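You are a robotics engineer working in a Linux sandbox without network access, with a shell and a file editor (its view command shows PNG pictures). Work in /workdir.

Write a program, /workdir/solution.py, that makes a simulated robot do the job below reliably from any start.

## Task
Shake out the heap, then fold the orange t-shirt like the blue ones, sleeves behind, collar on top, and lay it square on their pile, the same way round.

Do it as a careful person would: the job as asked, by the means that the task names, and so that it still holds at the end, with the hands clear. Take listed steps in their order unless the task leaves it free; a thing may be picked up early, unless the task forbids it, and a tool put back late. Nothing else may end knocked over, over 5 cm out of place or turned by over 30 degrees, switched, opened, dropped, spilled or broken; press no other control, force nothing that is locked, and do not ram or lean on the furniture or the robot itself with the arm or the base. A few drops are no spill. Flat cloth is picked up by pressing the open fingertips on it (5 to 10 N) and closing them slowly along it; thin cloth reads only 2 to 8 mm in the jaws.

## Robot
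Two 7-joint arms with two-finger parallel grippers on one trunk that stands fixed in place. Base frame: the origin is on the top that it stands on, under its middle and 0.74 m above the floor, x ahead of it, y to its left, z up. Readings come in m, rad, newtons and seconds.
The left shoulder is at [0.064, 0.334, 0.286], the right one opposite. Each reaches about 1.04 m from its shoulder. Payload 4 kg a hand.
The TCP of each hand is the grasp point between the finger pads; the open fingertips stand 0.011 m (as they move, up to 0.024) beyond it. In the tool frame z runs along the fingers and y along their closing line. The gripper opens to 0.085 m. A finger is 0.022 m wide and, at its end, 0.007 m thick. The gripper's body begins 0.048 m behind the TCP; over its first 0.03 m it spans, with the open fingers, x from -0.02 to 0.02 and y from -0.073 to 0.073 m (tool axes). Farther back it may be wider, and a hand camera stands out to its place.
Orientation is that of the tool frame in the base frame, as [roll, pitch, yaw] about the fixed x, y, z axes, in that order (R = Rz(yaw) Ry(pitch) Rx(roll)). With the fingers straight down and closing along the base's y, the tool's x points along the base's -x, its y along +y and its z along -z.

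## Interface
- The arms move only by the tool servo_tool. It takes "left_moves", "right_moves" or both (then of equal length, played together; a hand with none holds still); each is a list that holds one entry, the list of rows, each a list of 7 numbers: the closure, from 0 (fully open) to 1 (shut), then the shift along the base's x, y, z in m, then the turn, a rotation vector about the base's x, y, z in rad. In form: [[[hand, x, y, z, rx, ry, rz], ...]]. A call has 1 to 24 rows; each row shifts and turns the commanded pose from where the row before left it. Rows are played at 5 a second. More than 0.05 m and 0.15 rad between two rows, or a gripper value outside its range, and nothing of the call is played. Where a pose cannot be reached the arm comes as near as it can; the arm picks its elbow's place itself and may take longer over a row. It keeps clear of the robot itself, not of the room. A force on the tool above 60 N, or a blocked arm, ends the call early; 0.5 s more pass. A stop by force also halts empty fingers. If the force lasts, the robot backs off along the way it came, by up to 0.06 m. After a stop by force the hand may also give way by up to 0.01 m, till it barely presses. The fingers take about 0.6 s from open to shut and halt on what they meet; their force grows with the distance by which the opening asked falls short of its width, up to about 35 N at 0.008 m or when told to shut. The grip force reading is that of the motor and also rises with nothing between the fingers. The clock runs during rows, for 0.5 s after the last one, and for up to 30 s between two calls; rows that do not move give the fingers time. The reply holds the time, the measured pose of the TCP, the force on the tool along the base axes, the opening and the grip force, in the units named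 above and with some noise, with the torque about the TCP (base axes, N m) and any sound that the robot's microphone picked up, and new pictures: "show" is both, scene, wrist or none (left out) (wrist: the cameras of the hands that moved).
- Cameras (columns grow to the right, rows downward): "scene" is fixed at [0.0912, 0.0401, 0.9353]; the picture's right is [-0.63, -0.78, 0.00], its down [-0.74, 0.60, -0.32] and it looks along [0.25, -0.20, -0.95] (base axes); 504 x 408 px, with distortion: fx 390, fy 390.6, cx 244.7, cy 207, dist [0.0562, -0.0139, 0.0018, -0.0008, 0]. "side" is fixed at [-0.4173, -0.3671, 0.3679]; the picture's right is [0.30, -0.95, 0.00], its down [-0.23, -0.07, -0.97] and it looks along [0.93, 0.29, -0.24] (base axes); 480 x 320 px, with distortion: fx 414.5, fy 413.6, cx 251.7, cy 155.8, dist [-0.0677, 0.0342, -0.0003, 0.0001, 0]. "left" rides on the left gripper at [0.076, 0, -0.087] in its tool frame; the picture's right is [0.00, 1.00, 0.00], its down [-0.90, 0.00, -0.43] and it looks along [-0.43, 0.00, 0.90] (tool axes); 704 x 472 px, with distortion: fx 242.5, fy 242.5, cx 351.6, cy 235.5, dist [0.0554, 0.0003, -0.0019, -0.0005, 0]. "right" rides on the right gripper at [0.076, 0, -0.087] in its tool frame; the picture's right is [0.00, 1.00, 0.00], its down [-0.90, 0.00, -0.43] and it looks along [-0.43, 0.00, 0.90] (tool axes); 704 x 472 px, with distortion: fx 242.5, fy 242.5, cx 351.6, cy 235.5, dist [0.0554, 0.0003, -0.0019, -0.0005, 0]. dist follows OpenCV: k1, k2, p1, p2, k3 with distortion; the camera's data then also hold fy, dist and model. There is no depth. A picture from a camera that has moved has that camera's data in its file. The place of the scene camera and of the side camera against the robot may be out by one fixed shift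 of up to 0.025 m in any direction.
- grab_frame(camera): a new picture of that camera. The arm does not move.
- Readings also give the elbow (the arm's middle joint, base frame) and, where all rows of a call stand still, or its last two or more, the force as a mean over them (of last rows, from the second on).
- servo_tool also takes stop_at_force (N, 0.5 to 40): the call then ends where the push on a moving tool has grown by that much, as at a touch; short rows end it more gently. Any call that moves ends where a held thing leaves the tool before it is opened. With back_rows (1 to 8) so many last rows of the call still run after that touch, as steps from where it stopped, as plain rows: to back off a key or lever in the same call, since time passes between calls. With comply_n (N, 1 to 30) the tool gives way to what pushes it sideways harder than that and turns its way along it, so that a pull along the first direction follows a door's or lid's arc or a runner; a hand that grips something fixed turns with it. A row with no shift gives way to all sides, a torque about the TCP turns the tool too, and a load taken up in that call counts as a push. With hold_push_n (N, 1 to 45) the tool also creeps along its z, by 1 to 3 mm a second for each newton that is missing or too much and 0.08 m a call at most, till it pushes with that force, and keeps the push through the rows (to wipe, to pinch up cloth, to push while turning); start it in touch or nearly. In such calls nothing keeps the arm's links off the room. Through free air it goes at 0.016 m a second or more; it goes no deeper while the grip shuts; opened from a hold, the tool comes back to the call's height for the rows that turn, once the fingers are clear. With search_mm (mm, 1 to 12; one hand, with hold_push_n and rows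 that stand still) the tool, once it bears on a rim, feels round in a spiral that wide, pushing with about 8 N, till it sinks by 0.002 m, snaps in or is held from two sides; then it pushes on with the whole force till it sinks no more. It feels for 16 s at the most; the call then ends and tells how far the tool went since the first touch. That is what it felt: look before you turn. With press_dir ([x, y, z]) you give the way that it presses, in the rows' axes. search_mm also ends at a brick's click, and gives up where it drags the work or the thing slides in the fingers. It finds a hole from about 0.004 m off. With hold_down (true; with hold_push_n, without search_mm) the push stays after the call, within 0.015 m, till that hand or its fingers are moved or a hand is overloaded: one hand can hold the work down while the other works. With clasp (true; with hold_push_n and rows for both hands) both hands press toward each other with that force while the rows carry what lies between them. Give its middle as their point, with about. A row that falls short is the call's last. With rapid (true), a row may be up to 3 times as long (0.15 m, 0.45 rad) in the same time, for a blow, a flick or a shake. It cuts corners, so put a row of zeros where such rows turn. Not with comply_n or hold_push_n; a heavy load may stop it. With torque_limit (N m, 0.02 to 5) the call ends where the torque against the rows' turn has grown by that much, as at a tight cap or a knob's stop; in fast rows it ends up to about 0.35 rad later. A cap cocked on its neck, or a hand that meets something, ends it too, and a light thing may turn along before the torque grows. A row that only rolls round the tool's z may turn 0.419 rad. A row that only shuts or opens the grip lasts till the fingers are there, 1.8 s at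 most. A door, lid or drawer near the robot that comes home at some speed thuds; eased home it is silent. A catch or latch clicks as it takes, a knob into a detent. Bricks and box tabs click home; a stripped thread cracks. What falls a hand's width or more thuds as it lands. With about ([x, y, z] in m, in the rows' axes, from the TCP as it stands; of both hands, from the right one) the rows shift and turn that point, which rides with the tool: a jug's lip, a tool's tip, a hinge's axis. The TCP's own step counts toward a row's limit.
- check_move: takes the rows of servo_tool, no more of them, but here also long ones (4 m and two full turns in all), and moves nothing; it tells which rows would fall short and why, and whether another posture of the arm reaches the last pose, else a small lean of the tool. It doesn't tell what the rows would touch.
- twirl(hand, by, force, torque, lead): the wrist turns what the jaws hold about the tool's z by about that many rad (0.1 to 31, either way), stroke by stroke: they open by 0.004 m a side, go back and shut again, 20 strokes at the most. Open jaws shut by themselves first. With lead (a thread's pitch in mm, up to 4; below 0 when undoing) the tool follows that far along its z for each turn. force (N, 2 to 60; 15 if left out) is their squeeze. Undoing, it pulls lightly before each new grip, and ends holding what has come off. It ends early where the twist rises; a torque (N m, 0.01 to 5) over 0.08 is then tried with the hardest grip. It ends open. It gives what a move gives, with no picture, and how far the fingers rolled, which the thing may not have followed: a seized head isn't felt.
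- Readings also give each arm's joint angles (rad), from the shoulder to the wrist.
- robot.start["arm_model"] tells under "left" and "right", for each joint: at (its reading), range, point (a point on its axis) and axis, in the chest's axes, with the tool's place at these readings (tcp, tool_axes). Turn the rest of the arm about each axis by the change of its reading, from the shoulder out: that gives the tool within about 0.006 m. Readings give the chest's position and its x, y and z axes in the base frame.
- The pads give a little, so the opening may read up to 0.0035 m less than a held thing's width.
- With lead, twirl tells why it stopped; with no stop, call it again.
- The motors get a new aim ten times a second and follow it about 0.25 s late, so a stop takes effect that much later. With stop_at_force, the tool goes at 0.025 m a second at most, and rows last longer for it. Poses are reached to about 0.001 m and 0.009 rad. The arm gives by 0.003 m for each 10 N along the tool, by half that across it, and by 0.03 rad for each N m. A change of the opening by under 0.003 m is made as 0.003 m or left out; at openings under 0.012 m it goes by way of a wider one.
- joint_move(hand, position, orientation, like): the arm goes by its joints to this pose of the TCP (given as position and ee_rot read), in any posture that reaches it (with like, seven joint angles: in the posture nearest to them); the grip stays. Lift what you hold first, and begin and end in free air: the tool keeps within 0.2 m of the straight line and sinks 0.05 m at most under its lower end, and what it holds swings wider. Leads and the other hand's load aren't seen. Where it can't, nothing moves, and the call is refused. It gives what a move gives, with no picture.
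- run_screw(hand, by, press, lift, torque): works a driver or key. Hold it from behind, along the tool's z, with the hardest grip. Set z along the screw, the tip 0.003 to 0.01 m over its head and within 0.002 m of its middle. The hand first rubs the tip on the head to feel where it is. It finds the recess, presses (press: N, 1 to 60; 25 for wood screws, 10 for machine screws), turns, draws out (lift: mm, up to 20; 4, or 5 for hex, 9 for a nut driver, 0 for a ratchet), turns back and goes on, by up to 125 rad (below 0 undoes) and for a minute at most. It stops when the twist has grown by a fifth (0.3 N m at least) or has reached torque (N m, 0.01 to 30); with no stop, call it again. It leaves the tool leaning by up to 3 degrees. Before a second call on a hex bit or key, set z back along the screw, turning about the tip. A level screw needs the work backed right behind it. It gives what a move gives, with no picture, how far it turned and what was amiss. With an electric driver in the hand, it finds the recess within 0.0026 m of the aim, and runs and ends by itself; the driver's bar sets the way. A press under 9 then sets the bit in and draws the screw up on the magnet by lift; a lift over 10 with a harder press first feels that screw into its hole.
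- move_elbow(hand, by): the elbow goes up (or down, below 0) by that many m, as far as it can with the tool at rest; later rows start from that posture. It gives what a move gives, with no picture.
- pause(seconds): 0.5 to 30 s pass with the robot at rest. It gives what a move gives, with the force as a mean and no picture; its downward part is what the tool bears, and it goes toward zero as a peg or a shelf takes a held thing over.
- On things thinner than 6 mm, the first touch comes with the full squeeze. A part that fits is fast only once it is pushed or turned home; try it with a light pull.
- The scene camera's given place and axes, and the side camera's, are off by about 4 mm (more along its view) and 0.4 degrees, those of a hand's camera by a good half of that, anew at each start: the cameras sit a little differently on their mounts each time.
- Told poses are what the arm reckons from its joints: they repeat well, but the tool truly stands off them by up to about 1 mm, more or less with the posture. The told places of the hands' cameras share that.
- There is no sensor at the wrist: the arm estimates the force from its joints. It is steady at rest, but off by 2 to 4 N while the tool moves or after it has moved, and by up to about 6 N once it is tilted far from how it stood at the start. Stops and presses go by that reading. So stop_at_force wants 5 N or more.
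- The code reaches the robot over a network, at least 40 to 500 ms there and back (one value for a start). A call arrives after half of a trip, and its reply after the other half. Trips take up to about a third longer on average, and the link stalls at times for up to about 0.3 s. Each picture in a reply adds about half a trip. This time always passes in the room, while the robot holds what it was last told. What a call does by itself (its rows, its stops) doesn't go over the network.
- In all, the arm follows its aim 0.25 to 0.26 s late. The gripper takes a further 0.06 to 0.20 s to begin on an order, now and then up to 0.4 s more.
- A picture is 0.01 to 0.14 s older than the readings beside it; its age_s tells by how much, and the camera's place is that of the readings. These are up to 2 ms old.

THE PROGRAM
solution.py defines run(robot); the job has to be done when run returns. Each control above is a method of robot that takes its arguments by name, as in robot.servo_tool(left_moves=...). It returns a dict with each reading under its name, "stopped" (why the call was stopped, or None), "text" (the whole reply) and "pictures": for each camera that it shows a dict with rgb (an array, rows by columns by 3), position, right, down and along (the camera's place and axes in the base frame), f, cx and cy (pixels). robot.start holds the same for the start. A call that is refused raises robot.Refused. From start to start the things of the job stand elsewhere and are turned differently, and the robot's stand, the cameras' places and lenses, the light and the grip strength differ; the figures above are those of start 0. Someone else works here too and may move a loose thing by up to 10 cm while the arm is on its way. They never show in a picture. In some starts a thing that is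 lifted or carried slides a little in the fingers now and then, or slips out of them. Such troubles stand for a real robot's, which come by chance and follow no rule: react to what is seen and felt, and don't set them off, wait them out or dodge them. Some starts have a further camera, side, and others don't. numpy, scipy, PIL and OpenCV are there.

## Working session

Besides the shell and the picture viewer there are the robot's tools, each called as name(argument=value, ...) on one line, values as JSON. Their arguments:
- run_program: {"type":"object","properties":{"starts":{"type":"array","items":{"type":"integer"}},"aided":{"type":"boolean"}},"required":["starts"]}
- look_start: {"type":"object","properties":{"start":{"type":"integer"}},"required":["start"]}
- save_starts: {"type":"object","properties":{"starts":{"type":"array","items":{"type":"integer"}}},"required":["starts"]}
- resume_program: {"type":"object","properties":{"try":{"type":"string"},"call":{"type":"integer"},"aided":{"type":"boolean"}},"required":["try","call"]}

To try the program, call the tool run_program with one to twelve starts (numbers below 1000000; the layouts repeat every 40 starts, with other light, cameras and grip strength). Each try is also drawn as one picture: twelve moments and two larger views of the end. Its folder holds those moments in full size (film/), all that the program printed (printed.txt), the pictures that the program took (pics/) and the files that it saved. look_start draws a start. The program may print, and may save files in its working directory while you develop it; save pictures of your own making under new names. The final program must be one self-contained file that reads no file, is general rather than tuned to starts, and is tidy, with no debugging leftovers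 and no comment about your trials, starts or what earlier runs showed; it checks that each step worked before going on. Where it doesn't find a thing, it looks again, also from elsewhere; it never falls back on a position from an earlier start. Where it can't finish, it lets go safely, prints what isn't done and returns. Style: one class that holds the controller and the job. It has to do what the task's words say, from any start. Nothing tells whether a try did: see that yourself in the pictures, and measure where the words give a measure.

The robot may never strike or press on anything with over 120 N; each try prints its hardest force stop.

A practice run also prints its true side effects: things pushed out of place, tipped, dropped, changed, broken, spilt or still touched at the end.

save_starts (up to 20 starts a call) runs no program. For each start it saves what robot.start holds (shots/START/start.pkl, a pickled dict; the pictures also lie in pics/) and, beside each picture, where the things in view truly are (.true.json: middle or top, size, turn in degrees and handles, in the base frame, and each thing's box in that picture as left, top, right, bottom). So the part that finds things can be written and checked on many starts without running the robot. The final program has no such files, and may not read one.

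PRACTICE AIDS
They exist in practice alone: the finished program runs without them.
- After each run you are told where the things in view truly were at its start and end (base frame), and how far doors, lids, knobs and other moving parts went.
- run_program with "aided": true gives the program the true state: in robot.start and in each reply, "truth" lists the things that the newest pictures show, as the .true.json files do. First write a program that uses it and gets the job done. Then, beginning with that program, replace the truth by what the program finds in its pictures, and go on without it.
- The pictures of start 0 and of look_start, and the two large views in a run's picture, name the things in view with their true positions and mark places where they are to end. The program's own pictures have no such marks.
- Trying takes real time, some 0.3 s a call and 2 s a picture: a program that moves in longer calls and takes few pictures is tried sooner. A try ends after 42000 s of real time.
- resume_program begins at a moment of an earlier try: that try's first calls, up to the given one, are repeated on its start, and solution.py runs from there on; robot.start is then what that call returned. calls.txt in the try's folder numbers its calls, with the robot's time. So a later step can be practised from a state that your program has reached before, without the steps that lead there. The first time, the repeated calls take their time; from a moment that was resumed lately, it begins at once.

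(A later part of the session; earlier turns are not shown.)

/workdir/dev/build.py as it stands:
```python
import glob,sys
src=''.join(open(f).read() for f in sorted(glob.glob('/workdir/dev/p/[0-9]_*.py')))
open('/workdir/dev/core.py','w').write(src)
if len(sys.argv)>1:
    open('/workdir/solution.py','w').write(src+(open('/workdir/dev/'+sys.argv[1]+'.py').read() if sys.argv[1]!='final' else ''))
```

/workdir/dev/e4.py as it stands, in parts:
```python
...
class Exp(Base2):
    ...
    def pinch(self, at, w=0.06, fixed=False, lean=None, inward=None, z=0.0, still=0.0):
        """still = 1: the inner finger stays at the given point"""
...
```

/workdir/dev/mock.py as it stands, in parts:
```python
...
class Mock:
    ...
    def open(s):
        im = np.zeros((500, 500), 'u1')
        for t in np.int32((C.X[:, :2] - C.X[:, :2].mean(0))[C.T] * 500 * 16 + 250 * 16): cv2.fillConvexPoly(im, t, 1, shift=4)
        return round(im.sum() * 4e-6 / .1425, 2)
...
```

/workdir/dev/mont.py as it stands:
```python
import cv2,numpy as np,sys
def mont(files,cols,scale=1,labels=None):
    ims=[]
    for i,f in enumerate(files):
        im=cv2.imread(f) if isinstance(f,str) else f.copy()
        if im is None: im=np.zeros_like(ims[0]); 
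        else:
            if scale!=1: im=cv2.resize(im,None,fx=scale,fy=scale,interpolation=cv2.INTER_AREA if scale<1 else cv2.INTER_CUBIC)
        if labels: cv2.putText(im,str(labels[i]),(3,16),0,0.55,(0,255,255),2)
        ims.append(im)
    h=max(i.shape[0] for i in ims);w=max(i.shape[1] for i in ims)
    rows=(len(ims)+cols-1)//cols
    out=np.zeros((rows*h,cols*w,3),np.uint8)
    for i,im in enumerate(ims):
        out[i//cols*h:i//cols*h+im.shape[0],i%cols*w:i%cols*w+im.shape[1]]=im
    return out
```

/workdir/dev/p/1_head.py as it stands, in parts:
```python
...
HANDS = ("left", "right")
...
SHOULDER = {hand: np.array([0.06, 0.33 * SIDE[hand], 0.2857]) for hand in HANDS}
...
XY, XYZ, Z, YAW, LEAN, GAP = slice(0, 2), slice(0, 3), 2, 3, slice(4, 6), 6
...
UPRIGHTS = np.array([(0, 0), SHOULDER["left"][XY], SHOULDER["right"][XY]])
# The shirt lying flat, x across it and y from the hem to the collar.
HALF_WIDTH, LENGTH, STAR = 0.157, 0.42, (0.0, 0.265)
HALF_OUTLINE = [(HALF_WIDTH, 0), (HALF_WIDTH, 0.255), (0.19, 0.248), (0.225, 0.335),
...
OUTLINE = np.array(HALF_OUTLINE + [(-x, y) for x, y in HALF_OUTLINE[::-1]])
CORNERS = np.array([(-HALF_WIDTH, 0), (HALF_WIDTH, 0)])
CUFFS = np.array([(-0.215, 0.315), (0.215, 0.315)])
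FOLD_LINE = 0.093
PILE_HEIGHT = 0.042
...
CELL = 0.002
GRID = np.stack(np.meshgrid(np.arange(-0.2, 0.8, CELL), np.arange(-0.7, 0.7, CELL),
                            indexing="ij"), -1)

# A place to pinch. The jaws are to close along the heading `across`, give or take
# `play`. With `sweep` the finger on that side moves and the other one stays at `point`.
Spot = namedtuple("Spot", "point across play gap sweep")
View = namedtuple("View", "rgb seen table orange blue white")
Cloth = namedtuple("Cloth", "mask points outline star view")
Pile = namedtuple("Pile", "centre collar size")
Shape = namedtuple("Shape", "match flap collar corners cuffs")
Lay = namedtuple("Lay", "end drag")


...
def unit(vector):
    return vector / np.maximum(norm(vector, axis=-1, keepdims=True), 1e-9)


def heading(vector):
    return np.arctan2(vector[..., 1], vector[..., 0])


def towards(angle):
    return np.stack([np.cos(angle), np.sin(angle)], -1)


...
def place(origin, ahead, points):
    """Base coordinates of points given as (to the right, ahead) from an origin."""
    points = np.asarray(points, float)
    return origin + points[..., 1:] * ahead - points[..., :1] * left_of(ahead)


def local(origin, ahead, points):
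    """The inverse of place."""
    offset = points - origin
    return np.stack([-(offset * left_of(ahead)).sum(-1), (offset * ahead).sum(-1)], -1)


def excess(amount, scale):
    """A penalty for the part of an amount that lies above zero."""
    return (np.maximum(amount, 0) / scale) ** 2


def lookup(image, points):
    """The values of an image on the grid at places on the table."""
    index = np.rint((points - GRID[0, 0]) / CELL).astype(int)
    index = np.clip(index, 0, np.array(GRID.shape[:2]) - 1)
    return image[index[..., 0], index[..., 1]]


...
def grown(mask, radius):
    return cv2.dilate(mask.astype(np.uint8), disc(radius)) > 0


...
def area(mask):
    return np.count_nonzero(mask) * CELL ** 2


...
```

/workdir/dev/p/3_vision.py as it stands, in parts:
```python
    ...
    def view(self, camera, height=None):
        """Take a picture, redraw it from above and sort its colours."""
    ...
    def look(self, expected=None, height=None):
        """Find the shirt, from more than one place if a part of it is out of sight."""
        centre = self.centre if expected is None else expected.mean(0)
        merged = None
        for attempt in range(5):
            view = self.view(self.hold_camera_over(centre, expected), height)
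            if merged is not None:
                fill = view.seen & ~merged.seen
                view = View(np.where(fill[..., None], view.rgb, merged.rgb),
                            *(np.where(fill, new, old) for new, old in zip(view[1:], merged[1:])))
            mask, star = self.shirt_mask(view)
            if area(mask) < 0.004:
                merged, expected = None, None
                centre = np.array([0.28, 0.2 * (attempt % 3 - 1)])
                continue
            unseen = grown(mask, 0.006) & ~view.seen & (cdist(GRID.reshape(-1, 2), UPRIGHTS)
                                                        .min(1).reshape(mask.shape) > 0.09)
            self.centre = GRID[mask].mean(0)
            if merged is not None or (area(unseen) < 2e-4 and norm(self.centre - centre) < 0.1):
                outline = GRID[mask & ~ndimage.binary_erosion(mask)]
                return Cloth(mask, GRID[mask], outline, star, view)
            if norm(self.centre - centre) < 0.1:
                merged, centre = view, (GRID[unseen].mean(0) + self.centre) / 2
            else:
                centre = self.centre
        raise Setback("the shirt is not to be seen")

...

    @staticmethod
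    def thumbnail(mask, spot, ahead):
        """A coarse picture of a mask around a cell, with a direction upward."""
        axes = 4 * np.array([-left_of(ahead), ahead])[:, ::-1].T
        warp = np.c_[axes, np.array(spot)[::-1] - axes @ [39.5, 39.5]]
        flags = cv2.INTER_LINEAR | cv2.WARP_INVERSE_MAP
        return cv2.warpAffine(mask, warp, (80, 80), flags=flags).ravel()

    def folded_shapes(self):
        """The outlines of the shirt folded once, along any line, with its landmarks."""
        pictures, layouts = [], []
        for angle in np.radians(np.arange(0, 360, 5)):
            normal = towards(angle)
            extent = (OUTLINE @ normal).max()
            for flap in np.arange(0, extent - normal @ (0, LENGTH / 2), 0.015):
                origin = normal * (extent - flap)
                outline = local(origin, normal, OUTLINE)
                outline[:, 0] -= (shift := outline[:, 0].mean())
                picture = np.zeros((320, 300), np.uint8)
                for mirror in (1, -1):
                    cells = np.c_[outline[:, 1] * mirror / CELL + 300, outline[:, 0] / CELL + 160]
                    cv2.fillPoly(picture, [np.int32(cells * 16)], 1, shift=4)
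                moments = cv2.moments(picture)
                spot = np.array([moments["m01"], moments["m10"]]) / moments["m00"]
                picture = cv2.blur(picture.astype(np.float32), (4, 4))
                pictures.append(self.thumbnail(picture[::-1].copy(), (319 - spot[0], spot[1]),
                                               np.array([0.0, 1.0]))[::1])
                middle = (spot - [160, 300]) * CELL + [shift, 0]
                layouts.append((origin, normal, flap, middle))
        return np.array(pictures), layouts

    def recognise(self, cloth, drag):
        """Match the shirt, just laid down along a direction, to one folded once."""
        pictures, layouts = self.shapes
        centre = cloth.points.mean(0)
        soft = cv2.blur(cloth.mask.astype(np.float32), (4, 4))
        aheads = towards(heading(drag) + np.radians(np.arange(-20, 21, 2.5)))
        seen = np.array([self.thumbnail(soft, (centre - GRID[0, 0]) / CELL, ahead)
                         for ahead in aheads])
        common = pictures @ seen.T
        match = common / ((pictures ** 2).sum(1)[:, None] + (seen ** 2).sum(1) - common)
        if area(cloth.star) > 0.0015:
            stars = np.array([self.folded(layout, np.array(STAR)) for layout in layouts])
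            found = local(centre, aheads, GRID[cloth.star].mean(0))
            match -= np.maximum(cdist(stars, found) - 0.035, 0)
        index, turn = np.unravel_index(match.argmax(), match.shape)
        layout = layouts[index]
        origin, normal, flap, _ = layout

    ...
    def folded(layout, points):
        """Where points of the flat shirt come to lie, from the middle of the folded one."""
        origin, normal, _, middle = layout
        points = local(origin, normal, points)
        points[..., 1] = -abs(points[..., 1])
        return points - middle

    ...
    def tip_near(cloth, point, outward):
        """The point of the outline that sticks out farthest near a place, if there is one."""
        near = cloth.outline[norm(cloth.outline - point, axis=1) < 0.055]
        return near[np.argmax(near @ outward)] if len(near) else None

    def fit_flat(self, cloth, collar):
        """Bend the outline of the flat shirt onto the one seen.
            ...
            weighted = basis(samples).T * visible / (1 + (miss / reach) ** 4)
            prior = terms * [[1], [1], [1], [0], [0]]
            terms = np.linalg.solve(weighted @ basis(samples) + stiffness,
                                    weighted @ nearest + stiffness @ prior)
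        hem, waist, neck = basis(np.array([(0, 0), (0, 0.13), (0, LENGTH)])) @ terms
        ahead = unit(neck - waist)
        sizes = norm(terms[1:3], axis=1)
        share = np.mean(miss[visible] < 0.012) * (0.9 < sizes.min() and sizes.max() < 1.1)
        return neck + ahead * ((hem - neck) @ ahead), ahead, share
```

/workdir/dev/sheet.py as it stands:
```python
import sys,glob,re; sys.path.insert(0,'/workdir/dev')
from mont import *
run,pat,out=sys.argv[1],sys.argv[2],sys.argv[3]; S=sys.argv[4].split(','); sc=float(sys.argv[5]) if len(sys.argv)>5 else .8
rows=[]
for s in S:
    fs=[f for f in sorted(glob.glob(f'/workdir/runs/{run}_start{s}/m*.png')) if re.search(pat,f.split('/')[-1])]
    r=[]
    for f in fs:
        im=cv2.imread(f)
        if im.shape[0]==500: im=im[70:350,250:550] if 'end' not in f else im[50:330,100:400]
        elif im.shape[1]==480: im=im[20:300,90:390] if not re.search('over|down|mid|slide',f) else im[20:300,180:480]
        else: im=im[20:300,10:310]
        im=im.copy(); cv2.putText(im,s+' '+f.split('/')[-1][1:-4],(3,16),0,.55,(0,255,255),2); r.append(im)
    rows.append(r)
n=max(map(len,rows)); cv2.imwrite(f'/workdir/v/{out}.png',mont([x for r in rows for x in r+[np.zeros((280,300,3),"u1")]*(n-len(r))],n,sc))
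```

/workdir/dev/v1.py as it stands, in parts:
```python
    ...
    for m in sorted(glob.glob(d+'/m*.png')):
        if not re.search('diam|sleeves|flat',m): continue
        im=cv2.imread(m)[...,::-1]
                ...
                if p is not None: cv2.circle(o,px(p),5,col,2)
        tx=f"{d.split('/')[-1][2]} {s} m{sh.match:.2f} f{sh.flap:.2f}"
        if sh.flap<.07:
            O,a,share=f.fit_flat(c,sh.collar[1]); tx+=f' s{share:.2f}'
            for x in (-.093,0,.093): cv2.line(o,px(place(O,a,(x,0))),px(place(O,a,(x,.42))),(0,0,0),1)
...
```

```bash
cd /workdir; python3 dev/sheet.py 008 '_flat|_side|_half|_end' a 72,152,272,312,472,512 0.9; python3 - <<'E'
import pickle,numpy as np
L=pickle.load(open('/workdir/dev/lay.pkl','rb'))
for k in range(40):
    l=L[k]; print(k,int(l['straight']),np.round(np.nanmedian(l['edge'][:2]),3),l['pile'],l['yaw'],l['heap'])
E
```

```text
0 0 0.52 [0.504 0.055] 34.0 [0.171, -0.182]
1 0 0.519 [0.559 0.057] 53.0 [0.208, -0.172]
2 1 0.618 [0.437 0.457] 91.0 [0.349, 0.042]
3 0 0.471 [0.438 0.062] 27.0 [0.167, -0.134]
4 0 0.522 [0.482 0.015] 40.0 [0.181, -0.181]
5 1 0.616 [0.425 0.386] 82.0 [0.355, -0.02]
6 0 0.515 [ 0.479 -0.007] 64.0 [0.193, -0.197]
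7 0 0.521 [0.509 0.046] 32.0 [0.196, -0.16]
8 0 0.52 [0.497 0.   ] 50.0 [0.173, -0.181]
9 0 0.47 [0.498 0.109] 53.0 [0.229, -0.082]
10 1 0.614 [0.445 0.266] 87.0 [0.367, -0.068]
11 0 0.516 [0.48  0.025] 56.0 [0.191, -0.182]
12 0 0.519 [ 0.449 -0.006] 50.0 [0.16, -0.191]
13 1 0.518 [0.39 0.28] 108 [0.248, -0.122]
14 0 0.518 [0.513 0.063] 42.0 [0.184, -0.199]
15 0 0.422 [0.445 0.095] 46.0 [0.146, -0.095]
16 0 0.469 [0.506 0.071] 54.0 [0.134, -0.14]
17 1 0.618 [0.435 0.353] 92.0 [0.369, 0.035]
18 0 0.514 [ 0.457 -0.018] 36.0 [0.187, -0.19]
19 0 0.468 [0.446 0.06 ] 26.0 [0.133, -0.149]
20 0 0.469 [0.441 0.029] 54.0 [0.146, -0.165]
21 0 0.47 [0.456 0.047] 35.0 [0.186, -0.134]
22 0 0.517 [0.47  0.018] 71.0 [0.185, -0.198]
23 0 0.474 [0.491 0.072] 54.0 [0.167, -0.134]
24 1 0.614 [0.436 0.283] 103.0 [0.349, -0.047]
25 1 0.501 [0.39 0.28] 108 [0.269, -0.116]
26 0 0.523 [0.503 0.052] 39.0 [0.186, -0.197]
27 0 0.521 [0.553 0.068] 55.0 [0.201, -0.155]
28 0 0.524 [0.545 0.025] 46.0 [0.16, -0.193]
29 0 0.423 [0.412 0.053] 56.0 [0.081, -0.151]
30 1 0.612 [0.426 0.311] 74.0 [0.362, -0.07]
31 0 0.516 [0.545 0.073] 30.0 [0.222, -0.151]
32 1 0.61 [0.427 0.242] 84.0 [0.371, -0.108]
33 1 0.614 [0.423 0.319] 99.0 [0.364, -0.07]
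34 1 0.565 [0.369 0.449] 65.0 [0.299, 0.089]
35 0 0.469 [0.505 0.098] 60.0 [0.166, -0.12]
36 0 0.521 [ 0.449 -0.011] 42.0 [0.179, -0.18]
37 0 0.517 [0.472 0.017] 31.0 [0.173, -0.181]
38 0 0.516 [0.504 0.032] 30.0 [0.222, -0.16]
39 0 0.416 [0.476 0.147] 53.0 [0.173, -0.066]
```

View /workdir/v/a.png

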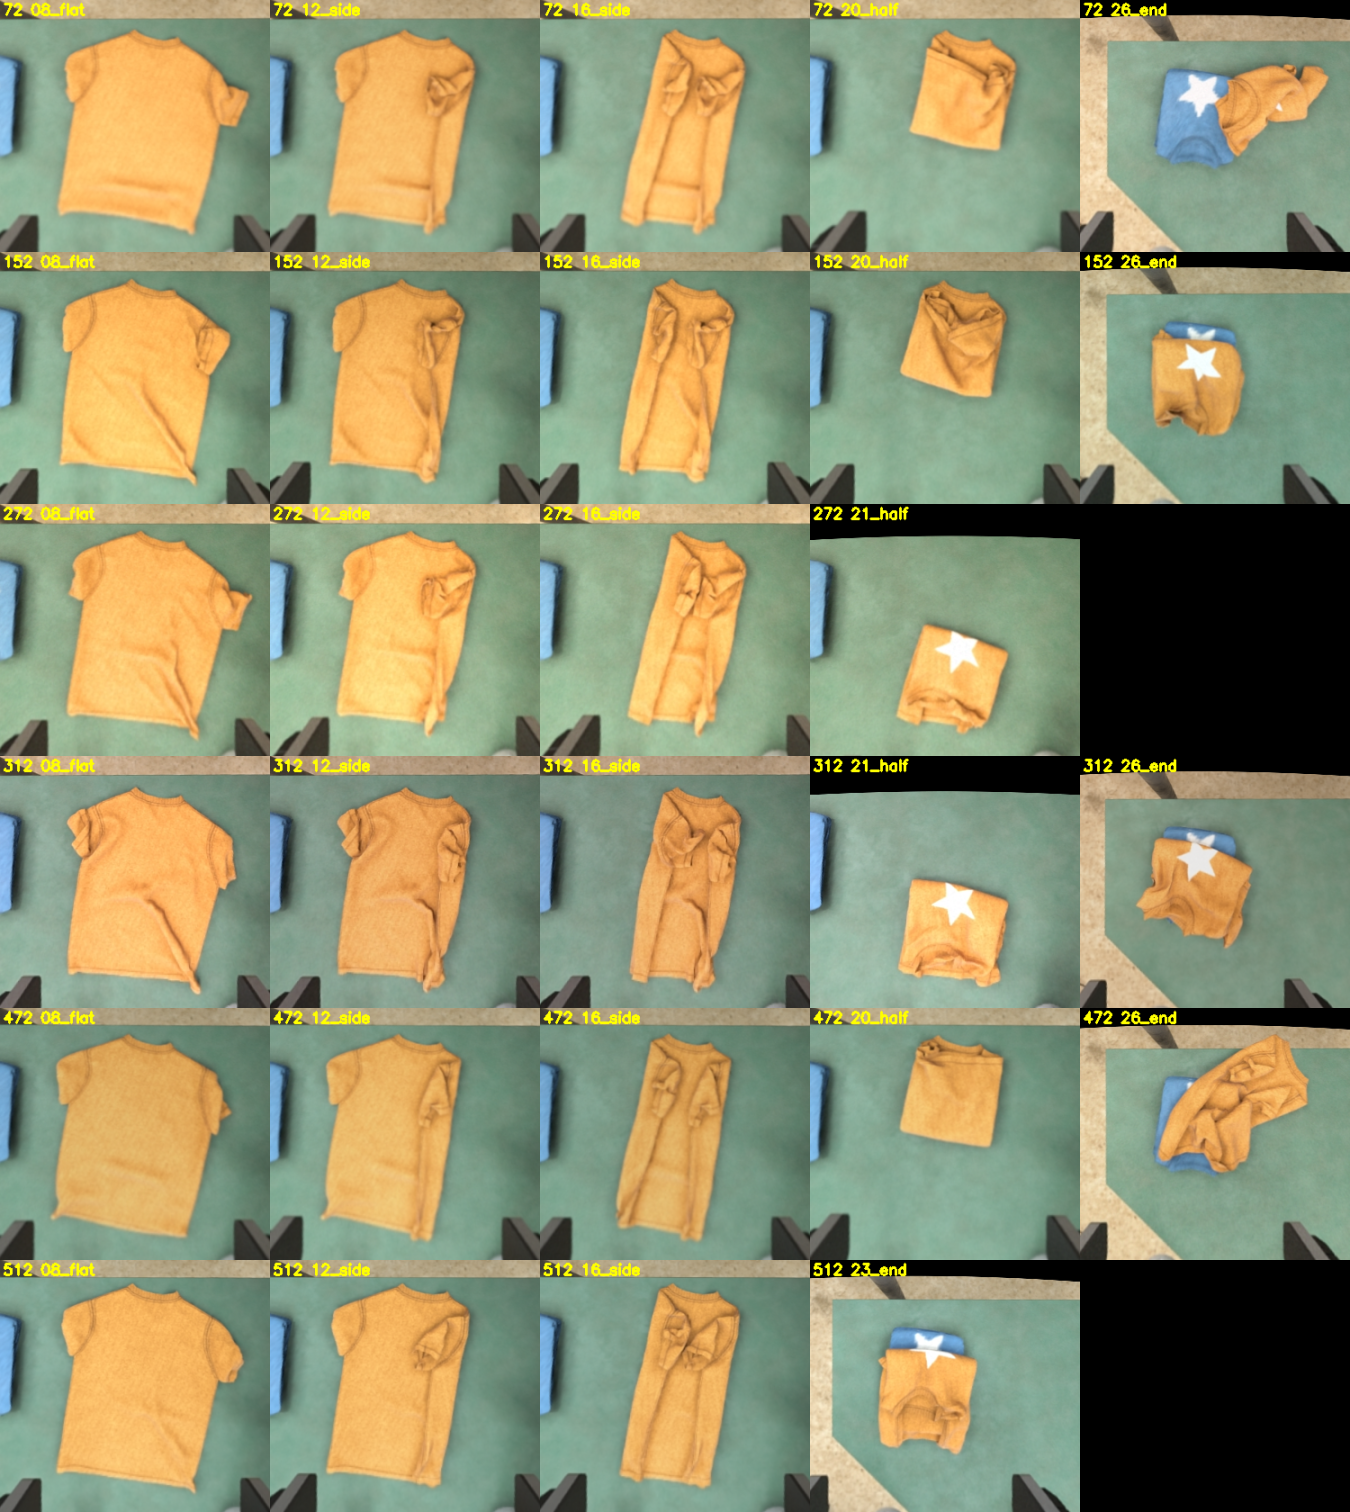

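View /workdir/runs/008_start72/film.png

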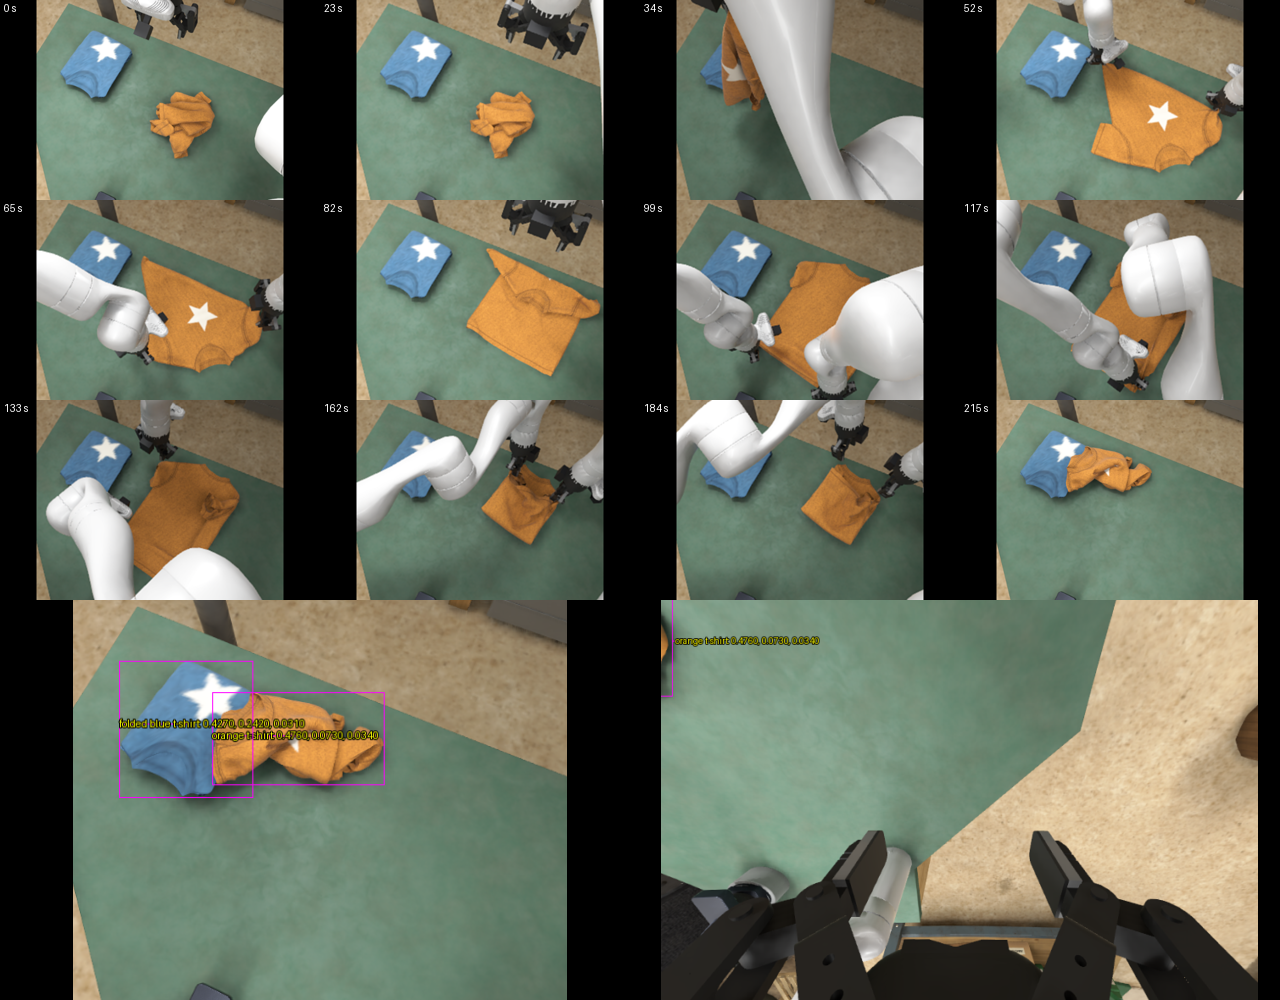

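```bash
cd /workdir; python3 - <<'E'
import re
p='dev/p/1_head.py'; s=open(p).read()
s=s.replace('''# A place to pinch. The jaws are to close along the heading `across`, give or take
# `play`. With `sweep` the finger on that side moves and the other one stays at `point`.
Spot = namedtuple("Spot", "point across play gap sweep")
''','''# A place to pinch and the heading from it out of the cloth. At a tip the jaws close
# across that heading. At an edge they close along it, and only the outer finger moves.
Spot = namedtuple("Spot", "point out at_edge gap")
''')
s=s.replace('''Shape = namedtuple("Shape", "match flap collar corners cuffs")
Lay = namedtuple("Lay", "end drag")
''','''Shape = namedtuple("Shape", "match face_up corners cuffs")
Flat = namedtuple("Flat", "hem ahead share")
Plan = namedtuple("Plan", "cost spots grasps choice")

# Where hands end a drag, its direction, and 1 or -1 as the first point is left or right.
Lay = namedtuple("Lay", "end drag side")

# A way to hold the shirt and drag it down: the distance between the hands, the length
# that hangs, how far the held tips point ahead, the sides allowed with their costs, the
# points that need free table with their weights, and the pairs of points to pinch next,
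# which are for the left and the right hand if `handed`. Points are as seen for side 1.
Hold = namedtuple("Hold", "span drop splay sides body pinches handed")
BY_ONE_TIP = Hold(0.0, 0.46, 1.57, ((1, 0),), (
    (0.04, -0.1, 0.3), (-0.04, -0.1, 0.3), (0.06, -0.22, 0.3), (-0.06, -0.22, 0.3),
    (0.04, -0.34, 1), (-0.04, -0.34, 1), (0, -0.45, 1)),
    (((0, 0), (0, -0.41)), ((0.04, 0), (0.04, -0.35)), ((-0.04, 0), (-0.04, -0.35))), False)
BY_THE_ENDS = Hold(0.44, 0.27, 0.0, ((1, 0), (-1, 0)), (
    (0, 0, 0.5), (0.17, -0.12, 0.2), (-0.17, -0.12, 0.2), (0, -0.24, 0.5),
    (0.12, -0.29, 0.5), (-0.12, -0.29, 0.5)),
    (((-0.21, -0.02), (0.1, -0.28)), ((-0.1, -0.28), (0.21, -0.02))), False)
BY_THE_SLEEVES = Hold(0.4, 0.3, 0.0, ((1, 0), (-1, 4)), (
    (0, 0, 0.3), (0.16, -0.15, 0.2), (-0.16, -0.15, 0.2), (0, -0.32, 1),
    (0.16, -0.31, 1), (-0.16, -0.31, 1)), (((-0.14, -0.29), (0.14, -0.29)),), True)
BY_THE_HEM = Hold(0.285, 0.4, 0.8, ((-1, 0),), (
    (0, 0.02, 1), (0.15, -0.13, 1), (-0.15, -0.13, 1), (0.15, -0.25, 1), (-0.15, -0.25, 1),
    (0.1, -0.38, 1), (-0.1, -0.38, 1), (0, -0.395, 1), (0.21, -0.3, 0.1), (-0.21, -0.3, 0.1)),
    (((0.13, 0), (0.175, -0.28)), ((-0.13, 0), (-0.175, -0.28)), ((-0.07, 0), (0.07, 0)),
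     ((-0.07, -0.19), (0.07, -0.19)), ((-0.07, -0.35), (0.07, -0.35))), False)
TO_CHANGE_HANDS = Hold(0.285, 0.4, 0.8, ((1, 2), (-1, 0)), (
    (0, 0.02, 1), (0.13, -0.15, 0.2), (-0.13, -0.15, 0.2), (0, -0.27, 0.2), (0, -0.38, 0.03)),
    (((-0.14, 0), (0.14, 0)),), True)
''')
s=s.replace('''def lookup(image, points):''','''def tangle(left, right):
    """A penalty for arms that come close, seen from above, with hands at these places."""
    shares = np.array([[0.4], [0.6], [0.8], [1]])
    left, right = (SHOULDER[hand][XY] + shares * (at[..., None, :] - SHOULDER[hand][XY])
                   for hand, at in zip(HANDS, (left, right)))
    return excess(0.14 - norm(left[..., None, :] - right[..., None, :, :], axis=-1)
                  .min((-1, -2)), 0.02)


def lookup(image, points):''')
s=s.replace('''                            indexing="ij"), -1)
''','''                            indexing="ij"), -1)
UPRIGHT_DISTANCE = norm(GRID[..., None, :] - UPRIGHTS, axis=-1).min(-1)
''')
s=s.replace("FOLD_LINE = 0.093","FOLD_LINE = 0.091")
open(p,'w').write(s)

p='dev/p/3_vision.py'; s=open(p).read()
a=s.index('    def folded_shapes(self):'); b=s.index('    @staticmethod\n    def folded(')
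s=s[:a]+'''    def folded_shapes(self):
        """The outlines of the shirt folded once, along any line, and where that line is."""
        pictures, layouts = [], []
        for normal in towards(np.radians(np.arange(0, 360, 5))):
            extent = (OUTLINE @ normal).max()
            for flap in np.arange(0, extent - normal @ (0, LENGTH / 2), 0.015):
                origin = normal * (extent - flap)
                outline = local(origin, normal, OUTLINE) / CELL
                picture = np.zeros((280, 480), np.uint8)
                for mirror in (1, -1):
                    cells = outline * (-1, mirror) + (240, 280)
                    cv2.fillPoly(picture, [np.int32(cells * 16)], 1, shift=4)
                moments = cv2.moments(picture)
                row, column = np.array([moments["m01"], moments["m10"]]) / moments["m00"]
                pictures.append(self.thumbnail(picture, (row, column), np.array([1.0, 0.0])))
                layouts.append((origin, normal, np.array([240 - column, row - 280]) * CELL))
        return np.array(pictures), layouts

    def recognise(self, cloth, drag):
        """Match the shirt, just laid down along a direction, to one folded once.

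        Its corners and cuffs, left before right as seen from above, are None where they
        are covered, and so is the face that is up where the flap may cover the print.
        """
        pictures, layouts = self.shapes
        centre = cloth.points.mean(0)
        aheads = towards(heading(drag) + np.radians(np.arange(-20, 21, 2.5)))
        seen = np.array([self.thumbnail(cloth.mask, (centre - GRID[0, 0]) / CELL, ahead)
                         for ahead in aheads])
        common = pictures @ seen.T
        match = common / ((pictures ** 2).sum(1)[:, None] + (seen ** 2).sum(1) - common)
        starred = area(cloth.star) > 0.0003
        if starred:
            stars = np.array([self.folded(layout, STAR) for layout in layouts])
            found = local(centre, aheads, GRID[cloth.star].mean(0))
            match -= np.maximum(cdist(stars, found) - 0.045, 0)
        index, turn = np.unravel_index(match.argmax(), match.shape)
        origin, normal, _ = layout = layouts[index]

        def at(point):
            return place(centre, aheads[turn], self.folded(layout, point))

        def covered(point):
            twin = point - 2 * ((point - origin) @ normal) * normal
            return cv2.pointPolygonTest(OUTLINE.astype(np.float32), tuple(twin), True)

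        def landmark(point):
            if covered(point) > 0.028:
                return None
            inside = point + 0.06 * unit(np.array([0, 0.23]) - point)
            outward = unit(at(point) - at(inside))
            return self.tip_near(cloth, at(point), outward)

        face_up = None if covered(STAR) > 0 else False
        if starred:
            face_up = bool((STAR - origin) @ normal < 0.02)
        return Shape(match[index, turn], face_up, [landmark(point) for point in CORNERS],
                     [landmark(point) for point in CUFFS])

'''+s[b:]
s=s.replace("origin, normal, _, middle = layout","origin, normal, middle = layout")
s=s.replace("return cv2.warpAffine(mask, warp, (80, 80), flags=flags).ravel()","soft = cv2.blur(mask.astype(np.float32), (5, 5))\n        return cv2.warpAffine(soft, warp, (80, 80), flags=flags).ravel()")
s=s.replace("return neck + ahead * ((hem - neck) @ ahead), ahead, share","return Flat(neck + ahead * ((hem - neck) @ ahead), ahead, share)")
s=s.replace('''            unseen = grown(mask, 0.006) & ~view.seen & (cdist(GRID.reshape(-1, 2), UPRIGHTS)
                                                        .min(1).reshape(mask.shape) > 0.09)''','''            unseen = grown(mask, 0.006) & ~view.seen & (UPRIGHT_DISTANCE > 0.09)''')
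open(p,'w').write(s)
p='dev/p/1_head.py'; s=open(p).read()
s=s.replace("HALF_WIDTH, LENGTH, STAR = 0.157, 0.42, (0.0, 0.265)","HALF_WIDTH, LENGTH, STAR = 0.157, 0.42, np.array([0.0, 0.265])")
open(p,'w').write(s)
p='dev/v1.py'; s=open(p).read()
s=s.replace('''tx=f"{d.split('/')[-1][2]} {s} m{sh.match:.2f} f{sh.flap:.2f}"
        if sh.flap<.07:
            O,a,share=f.fit_flat(c,sh.collar[1]); tx+=f' s{share:.2f}\'''','''tx=f"{d.split('/')[-1][2]} {s} m{sh.match:.2f} {sh.face_up}"
        if 'flat' in m:
            O,a,share=max((f.fit_flat(c,k*towards(-.14)) for k in (1,-1)),key=lambda q:q.share); tx+=f' s{share:.2f}\'''')
s=s.replace("if not re.search('diam|sleeves|flat',m): continue","if not re.search('diam|sleeves|flat',m) or ('005' in d and 'diam' in m): continue")
open(p,'w').write(s)
E
python3 dev/build.py; python3 dev/v1.py
```

```text
init 5.454711198806763 (1179, 6400)
60 0.1845543384552002
```

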